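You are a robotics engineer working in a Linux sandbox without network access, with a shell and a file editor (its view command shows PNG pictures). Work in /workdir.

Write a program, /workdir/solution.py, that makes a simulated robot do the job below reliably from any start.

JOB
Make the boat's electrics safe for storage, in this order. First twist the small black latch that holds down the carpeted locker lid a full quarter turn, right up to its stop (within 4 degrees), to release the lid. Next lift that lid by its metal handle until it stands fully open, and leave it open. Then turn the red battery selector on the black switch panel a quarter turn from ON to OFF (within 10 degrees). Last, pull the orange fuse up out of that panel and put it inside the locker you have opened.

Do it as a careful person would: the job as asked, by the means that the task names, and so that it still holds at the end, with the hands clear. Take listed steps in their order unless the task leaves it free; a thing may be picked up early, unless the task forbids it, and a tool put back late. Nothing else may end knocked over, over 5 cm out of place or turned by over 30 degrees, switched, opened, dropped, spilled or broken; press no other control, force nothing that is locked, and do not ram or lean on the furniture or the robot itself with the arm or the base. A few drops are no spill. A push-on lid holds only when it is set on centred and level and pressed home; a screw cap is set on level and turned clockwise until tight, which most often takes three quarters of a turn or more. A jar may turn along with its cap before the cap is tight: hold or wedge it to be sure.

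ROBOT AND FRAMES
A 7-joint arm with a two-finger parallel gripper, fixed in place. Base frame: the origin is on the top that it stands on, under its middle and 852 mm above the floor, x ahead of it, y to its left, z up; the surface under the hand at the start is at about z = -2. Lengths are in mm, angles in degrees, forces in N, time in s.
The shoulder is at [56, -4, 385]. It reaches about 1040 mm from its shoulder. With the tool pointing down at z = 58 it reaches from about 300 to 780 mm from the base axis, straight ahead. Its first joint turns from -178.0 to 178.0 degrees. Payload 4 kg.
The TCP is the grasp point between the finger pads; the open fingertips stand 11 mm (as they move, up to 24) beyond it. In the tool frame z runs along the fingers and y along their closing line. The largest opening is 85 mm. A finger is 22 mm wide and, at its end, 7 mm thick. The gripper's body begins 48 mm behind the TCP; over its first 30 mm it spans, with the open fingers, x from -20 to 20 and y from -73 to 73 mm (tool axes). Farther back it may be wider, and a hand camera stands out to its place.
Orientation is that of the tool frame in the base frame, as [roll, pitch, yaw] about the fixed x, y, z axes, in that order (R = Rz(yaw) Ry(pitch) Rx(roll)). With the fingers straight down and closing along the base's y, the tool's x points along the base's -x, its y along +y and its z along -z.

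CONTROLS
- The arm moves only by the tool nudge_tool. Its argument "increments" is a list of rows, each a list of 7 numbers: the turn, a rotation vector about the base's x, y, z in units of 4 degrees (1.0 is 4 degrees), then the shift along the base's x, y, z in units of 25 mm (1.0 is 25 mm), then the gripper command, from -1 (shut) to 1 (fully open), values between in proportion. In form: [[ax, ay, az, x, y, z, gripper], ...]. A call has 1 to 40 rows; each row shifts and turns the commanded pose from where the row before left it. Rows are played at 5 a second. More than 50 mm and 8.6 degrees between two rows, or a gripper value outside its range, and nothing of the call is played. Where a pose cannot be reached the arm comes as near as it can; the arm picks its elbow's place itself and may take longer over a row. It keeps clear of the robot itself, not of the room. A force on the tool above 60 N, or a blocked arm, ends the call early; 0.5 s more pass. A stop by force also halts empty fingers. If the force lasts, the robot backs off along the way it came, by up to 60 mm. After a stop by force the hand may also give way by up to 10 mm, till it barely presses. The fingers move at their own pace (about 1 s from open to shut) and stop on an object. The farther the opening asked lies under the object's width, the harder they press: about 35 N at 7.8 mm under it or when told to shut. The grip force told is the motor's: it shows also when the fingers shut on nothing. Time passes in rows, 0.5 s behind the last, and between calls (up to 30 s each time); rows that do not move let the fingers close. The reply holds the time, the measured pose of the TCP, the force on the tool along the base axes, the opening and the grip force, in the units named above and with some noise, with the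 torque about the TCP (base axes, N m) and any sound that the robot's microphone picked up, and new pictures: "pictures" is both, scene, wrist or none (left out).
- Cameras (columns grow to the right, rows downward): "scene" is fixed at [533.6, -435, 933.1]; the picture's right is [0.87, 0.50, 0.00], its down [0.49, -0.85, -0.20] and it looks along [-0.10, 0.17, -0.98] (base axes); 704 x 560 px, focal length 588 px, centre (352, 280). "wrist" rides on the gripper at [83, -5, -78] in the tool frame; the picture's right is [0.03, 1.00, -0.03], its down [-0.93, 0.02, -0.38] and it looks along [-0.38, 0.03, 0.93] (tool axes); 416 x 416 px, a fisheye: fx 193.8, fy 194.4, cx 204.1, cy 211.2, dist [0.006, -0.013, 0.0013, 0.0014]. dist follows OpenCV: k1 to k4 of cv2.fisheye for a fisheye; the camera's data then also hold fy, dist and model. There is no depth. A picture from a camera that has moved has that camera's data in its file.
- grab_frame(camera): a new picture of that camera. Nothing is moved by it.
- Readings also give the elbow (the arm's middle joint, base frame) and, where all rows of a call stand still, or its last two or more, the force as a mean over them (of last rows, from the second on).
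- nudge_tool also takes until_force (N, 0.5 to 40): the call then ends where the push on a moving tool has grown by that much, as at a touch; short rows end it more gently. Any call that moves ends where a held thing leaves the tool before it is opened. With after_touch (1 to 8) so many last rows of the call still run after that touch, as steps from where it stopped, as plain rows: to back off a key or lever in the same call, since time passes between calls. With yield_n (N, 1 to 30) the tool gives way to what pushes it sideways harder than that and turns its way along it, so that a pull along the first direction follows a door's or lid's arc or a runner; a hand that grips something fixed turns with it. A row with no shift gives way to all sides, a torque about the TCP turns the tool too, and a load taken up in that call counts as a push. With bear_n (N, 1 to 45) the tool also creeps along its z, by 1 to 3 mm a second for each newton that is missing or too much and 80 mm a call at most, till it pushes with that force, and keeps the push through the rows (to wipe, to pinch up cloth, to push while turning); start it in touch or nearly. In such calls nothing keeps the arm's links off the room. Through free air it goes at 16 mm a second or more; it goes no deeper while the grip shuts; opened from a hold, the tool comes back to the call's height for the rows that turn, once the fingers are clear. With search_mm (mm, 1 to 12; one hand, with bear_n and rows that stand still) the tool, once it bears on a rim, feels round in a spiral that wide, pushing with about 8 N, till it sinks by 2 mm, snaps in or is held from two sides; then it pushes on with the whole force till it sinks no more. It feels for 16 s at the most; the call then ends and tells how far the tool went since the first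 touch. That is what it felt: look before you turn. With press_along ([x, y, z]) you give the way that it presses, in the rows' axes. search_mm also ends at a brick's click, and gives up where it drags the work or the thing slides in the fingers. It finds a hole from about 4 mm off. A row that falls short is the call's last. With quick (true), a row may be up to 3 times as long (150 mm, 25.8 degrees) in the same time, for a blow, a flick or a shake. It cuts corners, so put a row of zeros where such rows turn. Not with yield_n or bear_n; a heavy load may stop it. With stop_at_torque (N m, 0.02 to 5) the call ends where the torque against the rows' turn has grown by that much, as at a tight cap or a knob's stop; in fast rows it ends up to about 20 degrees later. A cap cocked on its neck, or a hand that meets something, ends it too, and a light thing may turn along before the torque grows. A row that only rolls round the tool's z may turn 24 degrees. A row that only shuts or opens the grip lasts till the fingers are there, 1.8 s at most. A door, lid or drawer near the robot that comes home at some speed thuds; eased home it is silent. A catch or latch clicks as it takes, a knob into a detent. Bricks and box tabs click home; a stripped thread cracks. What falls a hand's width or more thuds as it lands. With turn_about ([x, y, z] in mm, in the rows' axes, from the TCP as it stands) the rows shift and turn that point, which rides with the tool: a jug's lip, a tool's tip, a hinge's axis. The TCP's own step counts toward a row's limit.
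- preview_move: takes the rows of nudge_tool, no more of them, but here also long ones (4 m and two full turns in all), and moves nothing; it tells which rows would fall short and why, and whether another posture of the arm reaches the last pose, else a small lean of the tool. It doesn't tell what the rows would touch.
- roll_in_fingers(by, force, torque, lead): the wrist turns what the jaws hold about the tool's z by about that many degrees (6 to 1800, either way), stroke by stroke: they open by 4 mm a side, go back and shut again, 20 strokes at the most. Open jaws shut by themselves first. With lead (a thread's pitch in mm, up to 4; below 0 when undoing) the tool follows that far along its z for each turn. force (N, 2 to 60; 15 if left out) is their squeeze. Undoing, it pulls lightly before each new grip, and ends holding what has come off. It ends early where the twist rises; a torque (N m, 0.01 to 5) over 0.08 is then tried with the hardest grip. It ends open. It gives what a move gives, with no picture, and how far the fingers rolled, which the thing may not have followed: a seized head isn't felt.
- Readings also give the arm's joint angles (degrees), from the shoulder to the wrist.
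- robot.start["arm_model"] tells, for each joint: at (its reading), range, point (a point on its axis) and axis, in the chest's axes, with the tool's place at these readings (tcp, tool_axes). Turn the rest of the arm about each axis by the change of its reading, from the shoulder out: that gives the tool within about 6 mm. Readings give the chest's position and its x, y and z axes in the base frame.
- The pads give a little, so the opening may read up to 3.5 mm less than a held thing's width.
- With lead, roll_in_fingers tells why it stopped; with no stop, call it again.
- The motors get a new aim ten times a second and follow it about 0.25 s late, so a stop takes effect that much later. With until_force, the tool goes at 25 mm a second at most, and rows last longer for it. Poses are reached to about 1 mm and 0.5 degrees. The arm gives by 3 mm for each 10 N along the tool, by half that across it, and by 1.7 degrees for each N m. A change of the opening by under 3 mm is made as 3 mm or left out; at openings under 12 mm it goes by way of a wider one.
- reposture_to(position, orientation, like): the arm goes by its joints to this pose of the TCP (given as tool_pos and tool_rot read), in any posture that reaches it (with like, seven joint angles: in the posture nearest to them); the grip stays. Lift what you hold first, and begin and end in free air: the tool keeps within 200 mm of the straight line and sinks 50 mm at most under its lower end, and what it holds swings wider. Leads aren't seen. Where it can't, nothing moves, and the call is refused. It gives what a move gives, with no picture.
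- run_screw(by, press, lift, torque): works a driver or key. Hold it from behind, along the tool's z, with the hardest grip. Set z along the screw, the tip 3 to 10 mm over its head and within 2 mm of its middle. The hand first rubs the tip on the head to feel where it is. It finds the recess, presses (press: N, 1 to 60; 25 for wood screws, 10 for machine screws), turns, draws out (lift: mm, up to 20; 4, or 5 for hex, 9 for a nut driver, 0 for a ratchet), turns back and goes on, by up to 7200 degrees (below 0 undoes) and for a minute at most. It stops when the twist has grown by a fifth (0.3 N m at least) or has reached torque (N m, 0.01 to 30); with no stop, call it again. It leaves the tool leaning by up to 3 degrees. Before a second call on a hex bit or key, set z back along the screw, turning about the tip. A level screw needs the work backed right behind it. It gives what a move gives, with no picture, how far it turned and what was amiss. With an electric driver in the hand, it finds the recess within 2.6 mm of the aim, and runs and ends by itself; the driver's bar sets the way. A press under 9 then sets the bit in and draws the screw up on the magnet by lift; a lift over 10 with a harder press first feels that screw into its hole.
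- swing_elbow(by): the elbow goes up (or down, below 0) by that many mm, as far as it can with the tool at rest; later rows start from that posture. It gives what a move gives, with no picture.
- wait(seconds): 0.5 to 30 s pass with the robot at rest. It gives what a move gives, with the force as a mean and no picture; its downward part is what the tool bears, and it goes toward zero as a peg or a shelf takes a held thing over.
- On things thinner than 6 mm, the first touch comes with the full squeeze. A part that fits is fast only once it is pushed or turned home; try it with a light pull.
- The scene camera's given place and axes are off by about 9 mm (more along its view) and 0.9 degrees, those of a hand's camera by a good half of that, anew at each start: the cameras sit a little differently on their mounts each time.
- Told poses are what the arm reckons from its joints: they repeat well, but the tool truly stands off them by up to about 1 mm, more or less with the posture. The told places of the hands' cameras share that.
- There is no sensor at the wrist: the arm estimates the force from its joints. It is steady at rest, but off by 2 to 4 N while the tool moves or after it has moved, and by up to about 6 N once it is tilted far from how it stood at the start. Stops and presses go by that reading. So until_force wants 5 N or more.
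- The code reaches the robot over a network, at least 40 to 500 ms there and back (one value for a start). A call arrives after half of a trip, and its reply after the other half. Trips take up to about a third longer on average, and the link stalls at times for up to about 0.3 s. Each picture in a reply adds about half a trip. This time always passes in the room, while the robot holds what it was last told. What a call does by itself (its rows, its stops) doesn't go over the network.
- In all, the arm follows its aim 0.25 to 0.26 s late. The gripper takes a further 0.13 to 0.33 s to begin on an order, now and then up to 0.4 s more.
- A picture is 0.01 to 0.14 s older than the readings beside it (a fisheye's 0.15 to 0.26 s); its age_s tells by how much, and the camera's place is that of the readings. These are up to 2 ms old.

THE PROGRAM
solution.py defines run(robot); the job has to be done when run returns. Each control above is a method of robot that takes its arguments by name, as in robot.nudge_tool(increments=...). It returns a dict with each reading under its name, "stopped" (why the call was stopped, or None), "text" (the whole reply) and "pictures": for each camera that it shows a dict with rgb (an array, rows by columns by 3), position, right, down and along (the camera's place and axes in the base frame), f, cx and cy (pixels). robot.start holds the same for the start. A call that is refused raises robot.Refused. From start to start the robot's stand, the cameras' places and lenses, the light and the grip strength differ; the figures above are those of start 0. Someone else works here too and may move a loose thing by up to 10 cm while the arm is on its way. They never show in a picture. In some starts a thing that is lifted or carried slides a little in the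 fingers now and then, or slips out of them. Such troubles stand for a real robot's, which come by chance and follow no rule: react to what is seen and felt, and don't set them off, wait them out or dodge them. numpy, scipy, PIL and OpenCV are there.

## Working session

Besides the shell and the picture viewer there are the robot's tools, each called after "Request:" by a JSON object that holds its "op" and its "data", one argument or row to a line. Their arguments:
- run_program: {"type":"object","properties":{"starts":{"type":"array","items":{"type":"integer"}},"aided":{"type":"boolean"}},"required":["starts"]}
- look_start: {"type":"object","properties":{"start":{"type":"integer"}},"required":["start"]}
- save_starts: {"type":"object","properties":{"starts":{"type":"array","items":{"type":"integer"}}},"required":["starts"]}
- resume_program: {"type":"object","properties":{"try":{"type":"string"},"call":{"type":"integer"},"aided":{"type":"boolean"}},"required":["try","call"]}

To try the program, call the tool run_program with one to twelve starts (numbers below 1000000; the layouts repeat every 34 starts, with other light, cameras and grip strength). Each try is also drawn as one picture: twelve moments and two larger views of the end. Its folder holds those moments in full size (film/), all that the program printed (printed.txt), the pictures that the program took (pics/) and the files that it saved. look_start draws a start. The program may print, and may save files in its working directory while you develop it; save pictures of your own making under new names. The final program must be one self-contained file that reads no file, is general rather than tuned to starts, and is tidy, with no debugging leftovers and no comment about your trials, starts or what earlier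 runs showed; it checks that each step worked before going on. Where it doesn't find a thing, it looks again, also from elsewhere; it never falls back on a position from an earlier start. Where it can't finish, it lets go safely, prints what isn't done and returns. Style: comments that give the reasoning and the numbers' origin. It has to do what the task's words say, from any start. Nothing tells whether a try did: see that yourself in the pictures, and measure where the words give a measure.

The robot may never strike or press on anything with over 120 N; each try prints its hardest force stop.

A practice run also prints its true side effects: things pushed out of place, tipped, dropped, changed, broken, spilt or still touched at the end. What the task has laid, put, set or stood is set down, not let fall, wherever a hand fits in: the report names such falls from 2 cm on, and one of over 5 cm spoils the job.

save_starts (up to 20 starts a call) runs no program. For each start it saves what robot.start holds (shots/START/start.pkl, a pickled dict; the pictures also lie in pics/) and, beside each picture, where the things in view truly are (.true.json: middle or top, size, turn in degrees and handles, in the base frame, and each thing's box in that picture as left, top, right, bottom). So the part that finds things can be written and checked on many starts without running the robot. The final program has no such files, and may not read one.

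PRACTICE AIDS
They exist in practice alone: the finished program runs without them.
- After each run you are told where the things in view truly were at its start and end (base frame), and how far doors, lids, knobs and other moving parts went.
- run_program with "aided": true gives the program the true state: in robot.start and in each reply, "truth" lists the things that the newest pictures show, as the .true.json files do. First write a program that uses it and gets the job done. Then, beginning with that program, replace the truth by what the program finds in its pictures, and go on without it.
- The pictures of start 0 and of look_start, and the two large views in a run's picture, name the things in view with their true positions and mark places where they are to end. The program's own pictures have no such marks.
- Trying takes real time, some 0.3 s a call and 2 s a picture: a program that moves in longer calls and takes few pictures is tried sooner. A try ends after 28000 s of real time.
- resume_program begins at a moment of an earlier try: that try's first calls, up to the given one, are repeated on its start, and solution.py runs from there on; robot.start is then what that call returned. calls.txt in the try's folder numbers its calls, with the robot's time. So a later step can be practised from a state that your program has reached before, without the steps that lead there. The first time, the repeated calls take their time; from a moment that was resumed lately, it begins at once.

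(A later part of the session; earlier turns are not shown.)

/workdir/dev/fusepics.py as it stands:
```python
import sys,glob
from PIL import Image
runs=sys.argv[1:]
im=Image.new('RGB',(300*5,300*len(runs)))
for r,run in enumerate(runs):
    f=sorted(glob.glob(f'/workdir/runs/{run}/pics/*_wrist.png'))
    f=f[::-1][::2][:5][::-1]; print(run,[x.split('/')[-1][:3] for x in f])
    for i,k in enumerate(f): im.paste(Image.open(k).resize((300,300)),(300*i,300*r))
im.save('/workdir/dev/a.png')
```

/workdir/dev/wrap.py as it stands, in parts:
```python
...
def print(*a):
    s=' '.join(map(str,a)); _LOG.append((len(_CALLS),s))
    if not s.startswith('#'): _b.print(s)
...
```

Request:
{"op": "run_program", "data": {
  "starts": [604139,620702,320596,472336,397405,200821,277871,705915,550187,261905,434871,317445]
}}

```text
start 604139: the program ran to its end; ended at 211 s after 117 calls; force stops 0; side effects: none; picture: runs/049_start604139/film.png
truly, at the start (base frame, mm): locker latch middle [294.0, 504.0, 8.0], turned to 0.0 degrees (shut 0.0, open 90.0); deck locker lid middle [313.0, 640.0, -10.0], turned to -0.0 degrees (shut 0.0, open 100.0); battery switch middle [115.0, 554.0, 19.0], turned to 90.0 degrees (shut 0.0, open 90.0); orange fuse middle [-7.0, 455.0, 23.0], turned -133.0 degrees; rivet setter lever middle [-101.0, 232.0, 164.0], turned to -0.0 degrees (shut 0.0, open 45.0); locker lamp switch middle [47.0, 519.0, 26.0], turned to -0.0 degrees (shut 0.0, open 36.0); stern lamp switch middle [16.0, 487.0, 26.0], turned to -0.0 degrees (shut 0.0, open 36.0)
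truly, at the end (base frame, mm): locker latch middle [282.0, 504.0, 8.0], turned to 90.0 degrees (shut 0.0, open 90.0); deck locker lid middle [397.0, 730.0, 107.0], turned to 100.0 degrees (shut 0.0, open 100.0); battery switch middle [115.0, 554.0, 19.0], turned to -0.0 degrees (shut 0.0, open 90.0); orange fuse middle [346.0, 609.0, -159.0], turned -44.0 degrees; lidded deck locker top [314.0, 641.0, -171.0], turned -133.0 degrees; locker lamp switch middle [47.0, 519.0, 26.0], turned to -0.0 degrees (shut 0.0, open 36.0); stern lamp switch middle [16.0, 487.0, 26.0], turned to -0.0 degrees (shut 0.0, open 36.0)
truly, parts that move: locker latch turns from 0 (shut) to 90 (open) degrees: 0 at the start, 0 to 90 on the way, 90 at the end; deck locker lid turns from 0 (shut) to 100 (open) degrees: -0 at the start, -0 to 100 on the way, 100 at the end; battery switch turns from 0 (shut) to 90 (open) degrees: 90 at the start, -0 to 90 on the way, -0 at the end; rivet setter lever turns from 0 (shut) to 45 (open) degrees: -0 at the start, -0 to -0 on the way, -0 at the end; locker lamp switch turns from 0 (shut) to 36 (open) degrees: -0 at the start, -0 to -0 on the way, -0 at the end; stern lamp switch turns from 0 (shut) to 36 (open) degrees: -0 at the start, -0 to -0 on the way, -0 at the end
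Done: latch released, lid open, battery off, fuse in the locker.

start 620702: the program ran to its end; ended at 199 s after 118 calls; force stops 0; side effects: none; picture: runs/049_start620702/film.png
truly, at the start (base frame, mm): locker latch middle [431.0, -302.0, 13.0], turned to 0.0 degrees (shut 0.0, open 90.0); deck locker lid middle [566.0, -329.0, -5.0], turned to -0.0 degrees (shut 0.0, open 100.0); battery switch middle [492.0, -126.0, 24.0], turned to 90.0 degrees (shut 0.0, open 90.0); orange fuse middle [399.0, 1.0, 28.0], turned 133.0 degrees; locker lamp switch middle [461.0, -56.0, 31.0], turned to -0.0 degrees (shut 0.0, open 36.0); stern lamp switch middle [430.0, -23.0, 31.0], turned to -0.0 degrees (shut 0.0, open 36.0); rivet setter lever middle [183.0, 109.0, 169.0], turned to -0.0 degrees (shut 0.0, open 45.0)
truly, at the end (base frame, mm): locker latch middle [431.0, -290.0, 13.0], turned to 90.0 degrees (shut 0.0, open 90.0); deck locker lid middle [650.0, -419.0, 112.0], turned to 100.0 degrees (shut 0.0, open 100.0); battery switch middle [492.0, -126.0, 24.0], turned to -0.0 degrees (shut 0.0, open 90.0); orange fuse middle [533.0, -359.0, -154.0], turned -137.0 degrees; lidded deck locker top [566.0, -330.0, -166.0], turned 133.0 degrees; locker lamp switch middle [461.0, -56.0, 31.0], turned to -0.0 degrees (shut 0.0, open 36.0); stern lamp switch middle [430.0, -23.0, 31.0], turned to -0.0 degrees (shut 0.0, open 36.0)
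truly, parts that move: locker latch turns from 0 (shut) to 90 (open) degrees: 0 at the start, 0 to 90 on the way, 90 at the end; deck locker lid turns from 0 (shut) to 100 (open) degrees: -0 at the start, -0 to 100 on the way, 100 at the end; battery switch turns from 0 (shut) to 90 (open) degrees: 90 at the start, -0 to 90 on the way, -0 at the end; locker lamp switch turns from 0 (shut) to 36 (open) degrees: -0 at the start, -0 to -0 on the way, -0 at the end; stern lamp switch turns from 0 (shut) to 36 (open) degrees: -0 at the start, -0 to -0 on the way, -0 at the end; rivet setter lever turns from 0 (shut) to 45 (open) degrees: -0 at the start, -0 to -0 on the way, -0 at the end
Done: latch released, lid open, battery off, fuse in the locker.

start 320596: the program ran to its end; ended at 287 s after 146 calls; force stops 0; side effects: none; picture: runs/049_start320596/film.png
truly, at the start (base frame, mm): locker latch middle [478.0, -327.0, 9.0], turned to 0.0 degrees (shut 0.0, open 90.0); deck locker lid middle [614.0, -347.0, -9.0], turned to -0.0 degrees (shut 0.0, open 100.0); battery switch middle [531.0, -148.0, 20.0], turned to 90.0 degrees (shut 0.0, open 90.0); orange fuse middle [433.0, -25.0, 24.0], turned 136.0 degrees; locker lamp switch middle [497.0, -79.0, 27.0], turned to -0.0 degrees (shut 0.0, open 36.0); stern lamp switch middle [465.0, -48.0, 27.0], turned to -0.0 degrees (shut 0.0, open 36.0); rivet setter lever middle [212.0, 74.0, 165.0], turned to -0.0 degrees (shut 0.0, open 45.0)
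truly, at the end (base frame, mm): locker latch middle [478.0, -314.0, 9.0], turned to 90.0 degrees (shut 0.0, open 90.0); deck locker lid middle [702.0, -433.0, 108.0], turned to 100.0 degrees (shut 0.0, open 100.0); battery switch middle [531.0, -148.0, 20.0], turned to -0.0 degrees (shut 0.0, open 90.0); orange fuse middle [580.0, -383.0, -158.0], turned 37.0 degrees; lidded deck locker top [615.0, -348.0, -170.0], turned 136.0 degrees; locker lamp switch middle [497.0, -79.0, 27.0], turned to -0.0 degrees (shut 0.0, open 36.0); stern lamp switch middle [465.0, -48.0, 27.0], turned to -0.0 degrees (shut 0.0, open 36.0)
truly, parts that move: locker latch turns from 0 (shut) to 90 (open) degrees: 0 at the start, 0 to 90 on the way, 90 at the end; deck locker lid turns from 0 (shut) to 100 (open) degrees: -0 at the start, -0 to 100 on the way, 100 at the end; battery switch turns from 0 (shut) to 90 (open) degrees: 90 at the start, -0 to 90 on the way, -0 at the end; locker lamp switch turns from 0 (shut) to 36 (open) degrees: -0 at the start, -0 to -0 on the way, -0 at the end; stern lamp switch turns from 0 (shut) to 36 (open) degrees: -0 at the start, -0 to -0 on the way, -0 at the end; rivet setter lever turns from 0 (shut) to 45 (open) degrees: -0 at the start, -0 to -0 on the way, -0 at the end
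Done: latch released, lid open, battery off, fuse in the locker.

start 472336: the program ran to its end; ended at 209 s after 117 calls; force stops 0; side effects: none; picture: runs/049_start472336/film.png
truly, at the start (base frame, mm): locker latch middle [305.0, 496.0, 11.0], turned to 0.0 degrees (shut 0.0, open 90.0); deck locker lid middle [320.0, 633.0, -7.0], turned to -0.0 degrees (shut 0.0, open 100.0); battery switch middle [124.0, 542.0, 22.0], turned to 90.0 degrees (shut 0.0, open 90.0); orange fuse middle [5.0, 440.0, 26.0], turned -132.0 degrees
truly, at the end (base frame, mm): locker latch middle [293.0, 496.0, 11.0], turned to 90.0 degrees (shut 0.0, open 90.0); deck locker lid middle [403.0, 724.0, 110.0], turned to 100.0 degrees (shut 0.0, open 100.0); battery switch middle [124.0, 542.0, 22.0], turned to -0.0 degrees (shut 0.0, open 90.0); orange fuse middle [353.0, 604.0, -156.0], turned -43.0 degrees; lidded deck locker top [322.0, 634.0, -168.0], turned -132.0 degrees; locker lamp switch middle [57.0, 506.0, 29.0], turned to -0.0 degrees (shut 0.0, open 36.0); stern lamp switch middle [27.0, 472.0, 29.0], turned to -0.0 degrees (shut 0.0, open 36.0)
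truly, parts that move: locker latch turns from 0 (shut) to 90 (open) degrees: 0 at the start, 0 to 90 on the way, 90 at the end; deck locker lid turns from 0 (shut) to 100 (open) degrees: -0 at the start, -0 to 100 on the way, 100 at the end; battery switch turns from 0 (shut) to 90 (open) degrees: 90 at the start, -0 to 90 on the way, -0 at the end; locker lamp switch turns from 0 (shut) to 36 (open) degrees: -0 at the start, -0 to -0 on the way, -0 at the end; rivet setter lever turns from 0 (shut) to 45 (open) degrees: -0 at the start, -0 to -0 on the way, -0 at the end; stern lamp switch turns from 0 (shut) to 36 (open) degrees: -0 at the start, -0 to -0 on the way, -0 at the end
Done: latch released, lid open, battery off, fuse in the locker.

start 397405: the program ran to its end; ended at 194 s after 117 calls; force stops 0; side effects: none; picture: runs/049_start397405/film.png
truly, at the start (base frame, mm): locker latch middle [452.0, -288.0, 7.0], turned to 0.0 degrees (shut 0.0, open 90.0); deck locker lid middle [588.0, -309.0, -11.0], turned to -0.0 degrees (shut 0.0, open 100.0); battery switch middle [505.0, -110.0, 18.0], turned to 90.0 degrees (shut 0.0, open 90.0); orange fuse middle [408.0, 14.0, 22.0], turned 136.0 degrees; locker lamp switch middle [472.0, -41.0, 25.0], turned to -0.0 degrees (shut 0.0, open 36.0); stern lamp switch middle [439.0, -10.0, 25.0], turned to -0.0 degrees (shut 0.0, open 36.0)
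truly, at the end (base frame, mm): locker latch middle [452.0, -276.0, 7.0], turned to 90.0 degrees (shut 0.0, open 90.0); deck locker lid middle [676.0, -396.0, 106.0], turned to 100.0 degrees (shut 0.0, open 100.0); battery switch middle [505.0, -110.0, 18.0], turned to -0.0 degrees (shut 0.0, open 90.0); orange fuse middle [558.0, -342.0, -160.0], turned -115.0 degrees; lidded deck locker top [589.0, -311.0, -172.0], turned 136.0 degrees; locker lamp switch middle [472.0, -41.0, 25.0], turned to -0.0 degrees (shut 0.0, open 36.0); stern lamp switch middle [439.0, -10.0, 25.0], turned to -0.0 degrees (shut 0.0, open 36.0)
truly, parts that move: locker latch turns from 0 (shut) to 90 (open) degrees: 0 at the start, 0 to 90 on the way, 90 at the end; deck locker lid turns from 0 (shut) to 100 (open) degrees: -0 at the start, -0 to 100 on the way, 100 at the end; battery switch turns from 0 (shut) to 90 (open) degrees: 90 at the start, -0 to 90 on the way, -0 at the end; locker lamp switch turns from 0 (shut) to 36 (open) degrees: -0 at the start, -0 to -0 on the way, -0 at the end; stern lamp switch turns from 0 (shut) to 36 (open) degrees: -0 at the start, -0 to -0 on the way, -0 at the end; rivet setter lever turns from 0 (shut) to 45 (open) degrees: -0 at the start, -0 to -0 on the way, -0 at the end
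Done: latch released, lid open, battery off, fuse in the locker.

start 200821: the program ran to its end; ended at 214 s after 117 calls; force stops 0; side effects: none; picture: runs/049_start200821/film.png
truly, at the start (base frame, mm): locker latch middle [370.0, 453.0, 9.0], turned to 0.0 degrees (shut 0.0, open 90.0); deck locker lid middle [408.0, 585.0, -8.0], turned to -0.0 degrees (shut 0.0, open 100.0); battery switch middle [200.0, 528.0, 20.0], turned to 90.0 degrees (shut 0.0, open 90.0); orange fuse middle [65.0, 447.0, 25.0], turned -142.0 degrees; rivet setter lever middle [-61.0, 240.0, 166.0], turned to -0.0 degrees (shut 0.0, open 45.0); stern lamp switch middle [92.0, 475.0, 28.0], turned to -0.0 degrees (shut 0.0, open 36.0); locker lamp switch middle [127.0, 503.0, 28.0], turned to -0.0 degrees (shut 0.0, open 36.0)
truly, at the end (base frame, mm): locker latch middle [358.0, 454.0, 9.0], turned to 90.0 degrees (shut 0.0, open 90.0); deck locker lid middle [504.0, 661.0, 108.0], turned to 100.0 degrees (shut 0.0, open 100.0); battery switch middle [200.0, 528.0, 20.0], turned to -0.0 degrees (shut 0.0, open 90.0); orange fuse middle [437.0, 549.0, -158.0], turned -52.0 degrees; lidded deck locker top [409.0, 586.0, -170.0], turned -142.0 degrees; locker lamp switch middle [127.0, 503.0, 28.0], turned to -0.0 degrees (shut 0.0, open 36.0); stern lamp switch middle [92.0, 475.0, 28.0], turned to -0.0 degrees (shut 0.0, open 36.0)
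truly, parts that move: locker latch turns from 0 (shut) to 90 (open) degrees: 0 at the start, 0 to 90 on the way, 90 at the end; deck locker lid turns from 0 (shut) to 100 (open) degrees: -0 at the start, -0 to 100 on the way, 100 at the end; battery switch turns from 0 (shut) to 90 (open) degrees: 90 at the start, -0 to 90 on the way, -0 at the end; rivet setter lever turns from 0 (shut) to 45 (open) degrees: -0 at the start, -0 to -0 on the way, -0 at the end; stern lamp switch turns from 0 (shut) to 36 (open) degrees: -0 at the start, -0 to -0 on the way, -0 at the end; locker lamp switch turns from 0 (shut) to 36 (open) degrees: -0 at the start, -0 to -0 on the way, -0 at the end
Done: latch released, lid open, battery off, fuse in the locker.

start 277871: the program ran to its end; ended at 213 s after 117 calls; force stops 0; side effects: none; picture: runs/049_start277871/film.png
truly, at the start (base frame, mm): locker latch middle [553.0, 179.0, 9.0], turned to 0.0 degrees (shut 0.0, open 90.0); deck locker lid middle [660.0, 265.0, -9.0], turned to -0.0 degrees (shut 0.0, open 100.0); battery switch middle [458.0, 339.0, 20.0], turned to 90.0 degrees (shut 0.0, open 90.0); orange fuse middle [301.0, 351.0, 24.0], turned -177.0 degrees; rivet setter lever middle [79.0, 255.0, 165.0], turned to -0.0 degrees (shut 0.0, open 45.0); stern lamp switch middle [340.0, 358.0, 27.0], turned to -0.0 degrees (shut 0.0, open 36.0); locker lamp switch middle [384.0, 361.0, 27.0], turned to -0.0 degrees (shut 0.0, open 36.0); mandrel tray middle [73.0, 319.0, 22.0], turned -177.0 degrees
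truly, at the end (base frame, mm): locker latch middle [544.0, 188.0, 9.0], turned to 90.0 degrees (shut 0.0, open 90.0); deck locker lid middle [784.0, 272.0, 108.0], turned to 100.0 degrees (shut 0.0, open 100.0); battery switch middle [458.0, 339.0, 20.0], turned to -0.0 degrees (shut 0.0, open 90.0); orange fuse middle [664.0, 220.0, -158.0], turned -87.0 degrees; lidded deck locker top [662.0, 265.0, -170.0], turned -177.0 degrees; locker lamp switch middle [384.0, 361.0, 27.0], turned to -0.0 degrees (shut 0.0, open 36.0); stern lamp switch middle [340.0, 358.0, 27.0], turned to -0.0 degrees (shut 0.0, open 36.0)
truly, parts that move: locker latch turns from 0 (shut) to 90 (open) degrees: 0 at the start, 0 to 90 on the way, 90 at the end; deck locker lid turns from 0 (shut) to 100 (open) degrees: -0 at the start, -0 to 100 on the way, 100 at the end; battery switch turns from 0 (shut) to 90 (open) degrees: 90 at the start, -0 to 90 on the way, -0 at the end; rivet setter lever turns from 0 (shut) to 45 (open) degrees: -0 at the start, -0 to -0 on the way, -0 at the end; stern lamp switch turns from 0 (shut) to 36 (open) degrees: -0 at the start, -0 to -0 on the way, -0 at the end; locker lamp switch turns from 0 (shut) to 36 (open) degrees: -0 at the start, -0 to -0 on the way, -0 at the end
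Done: latch released, lid open, battery off, fuse in the locker.

start 705915: the program ran to its end; ended at 200 s after 118 calls; force stops 0; side effects: none; picture: runs/049_start705915/film.png
truly, at the start (base frame, mm): locker latch middle [306.0, 460.0, 9.0], turned to 0.0 degrees (shut 0.0, open 90.0); deck locker lid middle [337.0, 594.0, -8.0], turned to -0.0 degrees (shut 0.0, open 100.0); battery switch middle [132.0, 528.0, 20.0], turned to 90.0 degrees (shut 0.0, open 90.0); orange fuse middle [1.0, 440.0, 24.0], turned -139.0 degrees; rivet setter lever middle [-114.0, 228.0, 165.0], turned to -0.0 degrees (shut 0.0, open 45.0); stern lamp switch middle [27.0, 470.0, 28.0], turned to -0.0 degrees (shut 0.0, open 36.0); locker lamp switch middle [61.0, 499.0, 28.0], turned to -0.0 degrees (shut 0.0, open 36.0)
truly, at the end (base frame, mm): locker latch middle [293.0, 461.0, 9.0], turned to 90.0 degrees (shut 0.0, open 90.0); deck locker lid middle [430.0, 675.0, 108.0], turned to 100.0 degrees (shut 0.0, open 100.0); battery switch middle [132.0, 528.0, 20.0], turned to -0.0 degrees (shut 0.0, open 90.0); orange fuse middle [276.0, 620.0, -162.0], turned -125.0 degrees; lidded deck locker top [338.0, 595.0, -170.0], turned -139.0 degrees; locker lamp switch middle [61.0, 499.0, 28.0], turned to -0.0 degrees (shut 0.0, open 36.0); stern lamp switch middle [27.0, 470.0, 28.0], turned to -0.0 degrees (shut 0.0, open 36.0)
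truly, parts that move: locker latch turns from 0 (shut) to 90 (open) degrees: 0 at the start, 0 to 90 on the way, 90 at the end; deck locker lid turns from 0 (shut) to 100 (open) degrees: -0 at the start, -0 to 100 on the way, 100 at the end; battery switch turns from 0 (shut) to 90 (open) degrees: 90 at the start, -0 to 90 on the way, -0 at the end; rivet setter lever turns from 0 (shut) to 45 (open) degrees: -0 at the start, -0 to -0 on the way, -0 at the end; stern lamp switch turns from 0 (shut) to 36 (open) degrees: -0 at the start, -0 to -0 on the way, -0 at the end; locker lamp switch turns from 0 (shut) to 36 (open) degrees: -0 at the start, -0 to -0 on the way, -0 at the end; port upper drawer slides from 0 (shut) to 200 (open) mm: 0 at the start, 0 to 0 on the way, 0 at the end
The fuse was not set down: it slipped and fell into the locker.
Done: latch released, lid open, battery off, fuse in the locker.

start 550187: the program ran to its end; ended at 236 s after 117 calls; force stops 0; side effects: none; picture: runs/049_start550187/film.png
truly, at the start (base frame, mm): locker latch middle [529.0, 192.0, 12.0], turned to 0.0 degrees (shut 0.0, open 90.0); deck locker lid middle [634.0, 280.0, -6.0], turned to -0.0 degrees (shut 0.0, open 100.0); battery switch middle [430.0, 350.0, 23.0], turned to 90.0 degrees (shut 0.0, open 90.0); orange fuse middle [273.0, 358.0, 27.0], turned -176.0 degrees; locker lamp switch middle [356.0, 370.0, 30.0], turned to -0.0 degrees (shut 0.0, open 36.0); stern lamp switch middle [311.0, 366.0, 30.0], turned to -0.0 degrees (shut 0.0, open 36.0); rivet setter lever middle [53.0, 257.0, 168.0], turned to -0.0 degrees (shut 0.0, open 45.0)
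truly, at the end (base frame, mm): locker latch middle [519.0, 200.0, 12.0], turned to 90.0 degrees (shut 0.0, open 90.0); deck locker lid middle [757.0, 289.0, 110.0], turned to 100.0 degrees (shut 0.0, open 100.0); battery switch middle [430.0, 350.0, 23.0], turned to -0.0 degrees (shut 0.0, open 90.0); orange fuse middle [639.0, 235.0, -156.0], turned -85.0 degrees; lidded deck locker top [636.0, 280.0, -168.0], turned -176.0 degrees; locker lamp switch middle [356.0, 370.0, 30.0], turned to -0.0 degrees (shut 0.0, open 36.0); stern lamp switch middle [311.0, 366.0, 30.0], turned to -0.0 degrees (shut 0.0, open 36.0)
truly, parts that move: locker latch turns from 0 (shut) to 90 (open) degrees: 0 at the start, 0 to 90 on the way, 90 at the end; deck locker lid turns from 0 (shut) to 100 (open) degrees: -0 at the start, -0 to 100 on the way, 100 at the end; battery switch turns from 0 (shut) to 90 (open) degrees: 90 at the start, -0 to 90 on the way, -0 at the end; locker lamp switch turns from 0 (shut) to 36 (open) degrees: -0 at the start, -0 to -0 on the way, -0 at the end; stern lamp switch turns from 0 (shut) to 36 (open) degrees: -0 at the start, -0 to -0 on the way, -0 at the end; rivet setter lever turns from 0 (shut) to 45 (open) degrees: -0 at the start, -0 to -0 on the way, -0 at the end
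Done: latch released, lid open, battery off, fuse in the locker.

start 261905: the program ran to its end; ended at 216 s after 117 calls; force stops 0; side effects: none; picture: runs/049_start261905/film.png
truly, at the start (base frame, mm): locker latch middle [455.0, -285.0, 9.0], turned to 0.0 degrees (shut 0.0, open 90.0); deck locker lid middle [590.0, -312.0, -9.0], turned to -0.0 degrees (shut 0.0, open 100.0); battery switch middle [516.0, -109.0, 20.0], turned to 90.0 degrees (shut 0.0, open 90.0); orange fuse middle [424.0, 18.0, 24.0], turned 133.0 degrees; stern lamp switch middle [455.0, -7.0, 27.0], turned to -0.0 degrees (shut 0.0, open 36.0); locker lamp switch middle [486.0, -39.0, 27.0], turned to -0.0 degrees (shut 0.0, open 36.0); rivet setter lever middle [208.0, 126.0, 165.0], turned to -0.0 degrees (shut 0.0, open 45.0); mandrel tray middle [253.0, 172.0, 22.0], turned 133.0 degrees
truly, at the end (base frame, mm): locker latch middle [456.0, -273.0, 9.0], turned to 90.0 degrees (shut 0.0, open 90.0); deck locker lid middle [675.0, -402.0, 108.0], turned to 100.0 degrees (shut 0.0, open 100.0); battery switch middle [516.0, -109.0, 20.0], turned to -0.0 degrees (shut 0.0, open 90.0); orange fuse middle [556.0, -344.0, -158.0], turned -137.0 degrees; lidded deck locker top [591.0, -313.0, -170.0], turned 133.0 degrees; locker lamp switch middle [486.0, -39.0, 27.0], turned to -0.0 degrees (shut 0.0, open 36.0); stern lamp switch middle [455.0, -7.0, 27.0], turned to -0.0 degrees (shut 0.0, open 36.0)
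truly, parts that move: locker latch turns from 0 (shut) to 90 (open) degrees: 0 at the start, 0 to 90 on the way, 90 at the end; deck locker lid turns from 0 (shut) to 100 (open) degrees: -0 at the start, -0 to 100 on the way, 100 at the end; battery switch turns from 0 (shut) to 90 (open) degrees: 90 at the start, -0 to 90 on the way, -0 at the end; stern lamp switch turns from 0 (shut) to 36 (open) degrees: -0 at the start, -0 to -0 on the way, -0 at the end; locker lamp switch turns from 0 (shut) to 36 (open) degrees: -0 at the start, -0 to -0 on the way, -0 at the end; rivet setter lever turns from 0 (shut) to 45 (open) degrees: -0 at the start, -0 to -0 on the way, -0 at the end
Done: latch released, lid open, battery off, fuse in the locker.

start 434871: the program ran to its end; ended at 207 s after 117 calls; force stops 0; side effects: none; picture: runs/049_start434871/film.png
truly, at the start (base frame, mm): locker latch middle [562.0, 161.0, 12.0], turned to 0.0 degrees (shut 0.0, open 90.0); deck locker lid middle [671.0, 244.0, -6.0], turned to -0.0 degrees (shut 0.0, open 100.0); battery switch middle [471.0, 324.0, 23.0], turned to 90.0 degrees (shut 0.0, open 90.0); orange fuse middle [314.0, 339.0, 27.0], turned -178.0 degrees
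truly, at the end (base frame, mm): locker latch middle [553.0, 170.0, 12.0], turned to 90.0 degrees (shut 0.0, open 90.0); deck locker lid middle [795.0, 248.0, 111.0], turned to 100.0 degrees (shut 0.0, open 100.0); battery switch middle [471.0, 324.0, 23.0], turned to -0.0 degrees (shut 0.0, open 90.0); orange fuse middle [673.0, 199.0, -155.0], turned -88.0 degrees; lidded deck locker top [673.0, 244.0, -167.0], turned -178.0 degrees; locker lamp switch middle [398.0, 347.0, 30.0], turned to -0.0 degrees (shut 0.0, open 36.0); stern lamp switch middle [353.0, 346.0, 30.0], turned to -0.0 degrees (shut 0.0, open 36.0)
truly, parts that move: locker latch turns from 0 (shut) to 90 (open) degrees: 0 at the start, 0 to 90 on the way, 90 at the end; deck locker lid turns from 0 (shut) to 100 (open) degrees: -0 at the start, -0 to 100 on the way, 100 at the end; battery switch turns from 0 (shut) to 90 (open) degrees: 90 at the start, -0 to 90 on the way, -0 at the end; locker lamp switch turns from 0 (shut) to 36 (open) degrees: -0 at the start, -0 to -0 on the way, -0 at the end; stern lamp switch turns from 0 (shut) to 36 (open) degrees: -0 at the start, -0 to -0 on the way, -0 at the end; rivet setter lever turns from 0 (shut) to 45 (open) degrees: -0 at the start, -0 to -0 on the way, -0 at the end; port upper drawer slides from 0 (shut) to 200 (open) mm: 0 at the start, 0 to 0 on the way, 0 at the end
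Done: latch released, lid open, battery off, fuse in the locker.

start 317445: the program ran to its end; ended at 201 s after 116 calls; force stops 0; side effects: none; picture: runs/049_start317445/film.png
truly, at the start (base frame, mm): locker latch middle [440.0, -294.0, 7.0], turned to 0.0 degrees (shut 0.0, open 90.0); deck locker lid middle [574.0, -322.0, -11.0], turned to -0.0 degrees (shut 0.0, open 100.0); battery switch middle [503.0, -118.0, 18.0], turned to 90.0 degrees (shut 0.0, open 90.0); orange fuse middle [412.0, 10.0, 22.0], turned 133.0 degrees; locker lamp switch middle [473.0, -48.0, 25.0], turned to -0.0 degrees (shut 0.0, open 36.0); stern lamp switch middle [442.0, -15.0, 25.0], turned to -0.0 degrees (shut 0.0, open 36.0)
truly, at the end (base frame, mm): locker latch middle [440.0, -281.0, 7.0], turned to 90.0 degrees (shut 0.0, open 90.0); deck locker lid middle [658.0, -413.0, 106.0], turned to 100.0 degrees (shut 0.0, open 100.0); battery switch middle [503.0, -118.0, 18.0], turned to -0.0 degrees (shut 0.0, open 90.0); orange fuse middle [541.0, -354.0, -160.0], turned -138.0 degrees; lidded deck locker top [575.0, -323.0, -172.0], turned 133.0 degrees; locker lamp switch middle [473.0, -48.0, 25.0], turned to -0.0 degrees (shut 0.0, open 36.0); stern lamp switch middle [442.0, -15.0, 25.0], turned to -0.0 degrees (shut 0.0, open 36.0)
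truly, parts that move: locker latch turns from 0 (shut) to 90 (open) degrees: 0 at the start, 0 to 90 on the way, 90 at the end; deck locker lid turns from 0 (shut) to 100 (open) degrees: -0 at the start, -0 to 100 on the way, 100 at the end; battery switch turns from 0 (shut) to 90 (open) degrees: 90 at the start, -0 to 90 on the way, -0 at the end; locker lamp switch turns from 0 (shut) to 36 (open) degrees: -0 at the start, -0 to -0 on the way, -0 at the end; stern lamp switch turns from 0 (shut) to 36 (open) degrees: -0 at the start, -0 to -0 on the way, -0 at the end; rivet setter lever turns from 0 (shut) to 45 (open) degrees: -0 at the start, -0 to -0 on the way, -0 at the end
Done: latch released, lid open, battery off, fuse in the locker.
```

```bash
cd /workdir && python dev/fusepics.py 049_start705915 049_start320596 049_start620702 && sed -n '96,110p' runs/049_start705915/calls.txt; grep -c reposture runs/049_*/calls.txt
```

```text
049_start705915 ['083', '108', '114', '138', '145']
049_start320596 ['111', '117', '141', '148', '179']
049_start620702 ['059', '083', '107', '114', '144']
96 169.1 s nudge_tool
97 171.8 s nudge_tool
98 173.6 s nudge_tool
99 176.1 s nudge_tool
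100 176.9 s nudge_tool
101 177.8 s nudge_tool
102 181.0 s nudge_tool
103 181.9 s nudge_tool
104 185.6 s nudge_tool
105 186.4 s nudge_tool
106 188.1 s nudge_tool
107 189.5 s nudge_tool
108 190.4 s nudge_tool
109 191.2 s nudge_tool
110 192.3 s nudge_tool
runs/049_start200821/calls.txt:0
runs/049_start261905/calls.txt:0
runs/049_start277871/calls.txt:0
runs/049_start317445/calls.txt:0
runs/049_start320596/calls.txt:0
runs/049_start397405/calls.txt:0
runs/049_start434871/calls.txt:0
runs/049_start472336/calls.txt:0
runs/049_start550187/calls.txt:0
runs/049_start604139/calls.txt:0
runs/049_start620702/calls.txt:1
runs/049_start705915/calls.txt:0
```

View /workdir/dev/a.png

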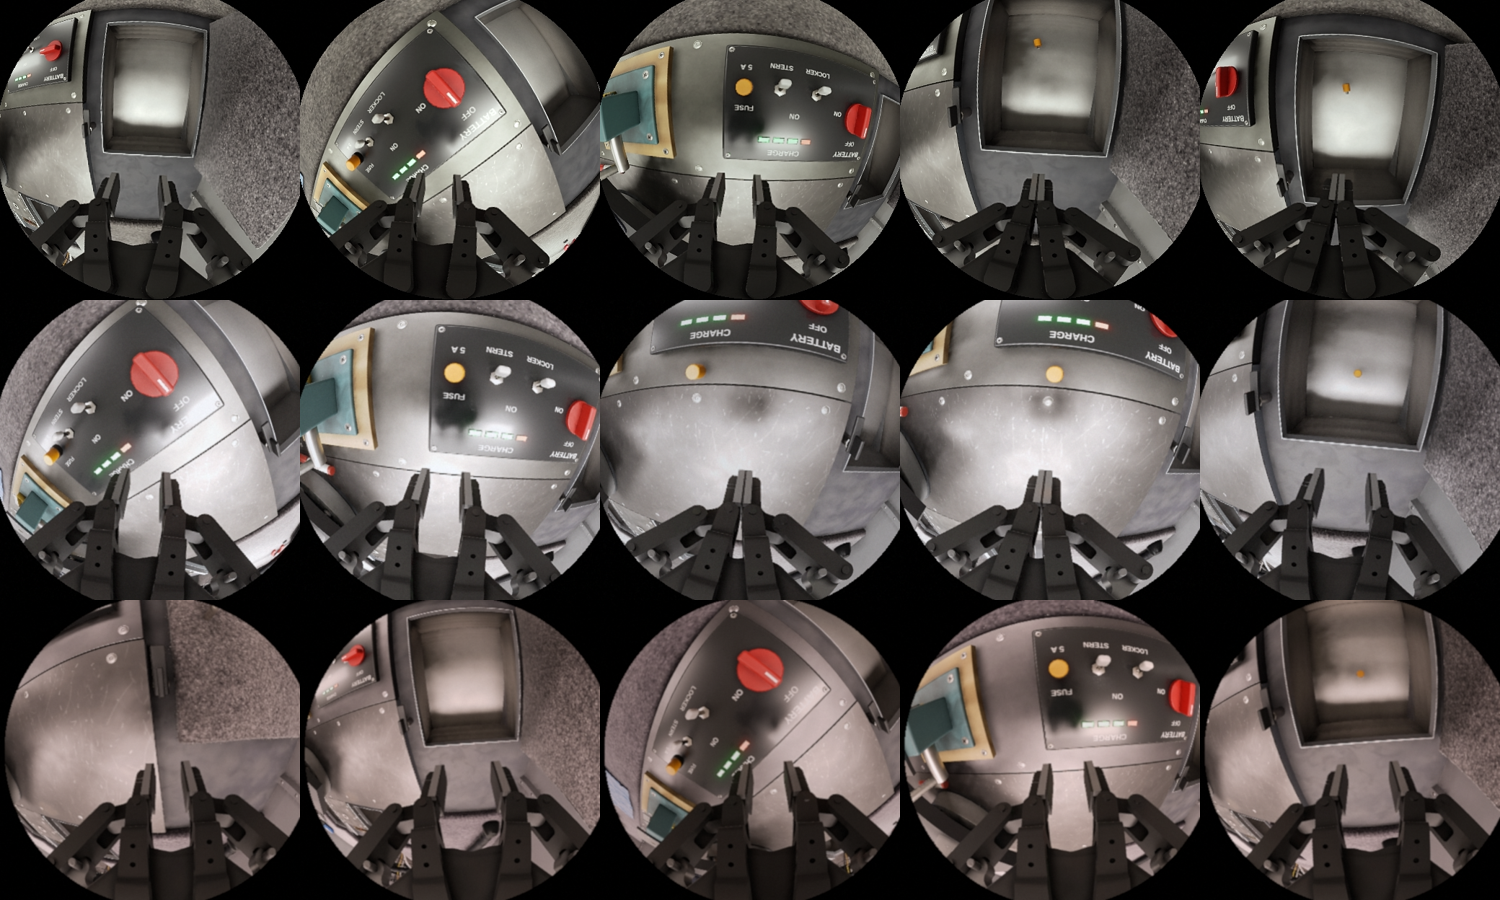

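```bash
cd /workdir && cat > solution.py <<'E'
def run(robot):
    print(robot.start['tool_pos'], robot.start['gripper_width'], robot.start['stopped'])
    print([l for l in robot.start['text'].splitlines() if 'heard' in l])
E
```

```text
(no output)
```

Request:
{"op": "resume_program", "data": {
  "try": "049_start705915",
  "call": 104
}}

```text
start 705915: the program ran to its end; ended at 186 s after 0 calls; force stops 0; side effects: none; picture: runs/050_start705915/film.png
truly, at the start (base frame, mm): locker latch middle [306.0, 460.0, 9.0], turned to 0.0 degrees (shut 0.0, open 90.0); deck locker lid middle [337.0, 594.0, -8.0], turned to -0.0 degrees (shut 0.0, open 100.0); battery switch middle [132.0, 528.0, 20.0], turned to 90.0 degrees (shut 0.0, open 90.0); orange fuse middle [1.0, 440.0, 24.0], turned -139.0 degrees; rivet setter lever middle [-114.0, 228.0, 165.0], turned to -0.0 degrees (shut 0.0, open 45.0); stern lamp switch middle [27.0, 470.0, 28.0], turned to -0.0 degrees (shut 0.0, open 36.0); locker lamp switch middle [61.0, 499.0, 28.0], turned to -0.0 degrees (shut 0.0, open 36.0)
truly, at the end (base frame, mm): locker latch middle [293.0, 461.0, 9.0], turned to 90.0 degrees (shut 0.0, open 90.0); deck locker lid middle [430.0, 675.0, 108.0], turned to 100.0 degrees (shut 0.0, open 100.0); battery switch middle [132.0, 528.0, 20.0], turned to -0.0 degrees (shut 0.0, open 90.0); orange fuse middle [276.0, 622.0, -162.0], turned -120.0 degrees; lidded deck locker top [338.0, 595.0, -170.0], turned -139.0 degrees; locker lamp switch middle [61.0, 499.0, 28.0], turned to -0.0 degrees (shut 0.0, open 36.0); stern lamp switch middle [27.0, 470.0, 28.0], turned to -0.0 degrees (shut 0.0, open 36.0)
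truly, parts that move: locker latch turns from 0 (shut) to 90 (open) degrees: 0 at the start, 0 to 90 on the way, 90 at the end; deck locker lid turns from 0 (shut) to 100 (open) degrees: -0 at the start, -0 to 100 on the way, 100 at the end; battery switch turns from 0 (shut) to 90 (open) degrees: 90 at the start, -0 to 90 on the way, -0 at the end; rivet setter lever turns from 0 (shut) to 45 (open) degrees: -0 at the start, -0 to -0 on the way, -0 at the end; stern lamp switch turns from 0 (shut) to 36 (open) degrees: -0 at the start, -0 to -0 on the way, -0 at the end; locker lamp switch turns from 0 (shut) to 36 (open) degrees: -0 at the start, -0 to -0 on the way, -0 at the end; port upper drawer slides from 0 (shut) to 200 (open) mm: 0 at the start, 0 to 0 on the way, 0 at the end
[367.4, 559.5, -64.4] 0.0 stopped in row 15: the held thing left the tool; the commanded pose is now the measured one
['heard: thud']
```

```bash
cd /workdir && cp dev/final_v2.py solution.py && md5sum solution.py runs/049_start317445/solution.py
```

```text
59ea452de7a94146618929ea687e3dd6  solution.py
59ea452de7a94146618929ea687e3dd6  runs/049_start317445/solution.py
```

```bash
cd /workdir && cmp solution.py runs/049_start317445/solution.py && echo "identical to the tested file" && wc -l solution.py && grep -c "print('#" solution.py
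```

```text
identical to the tested file
997 solution.py
0
```

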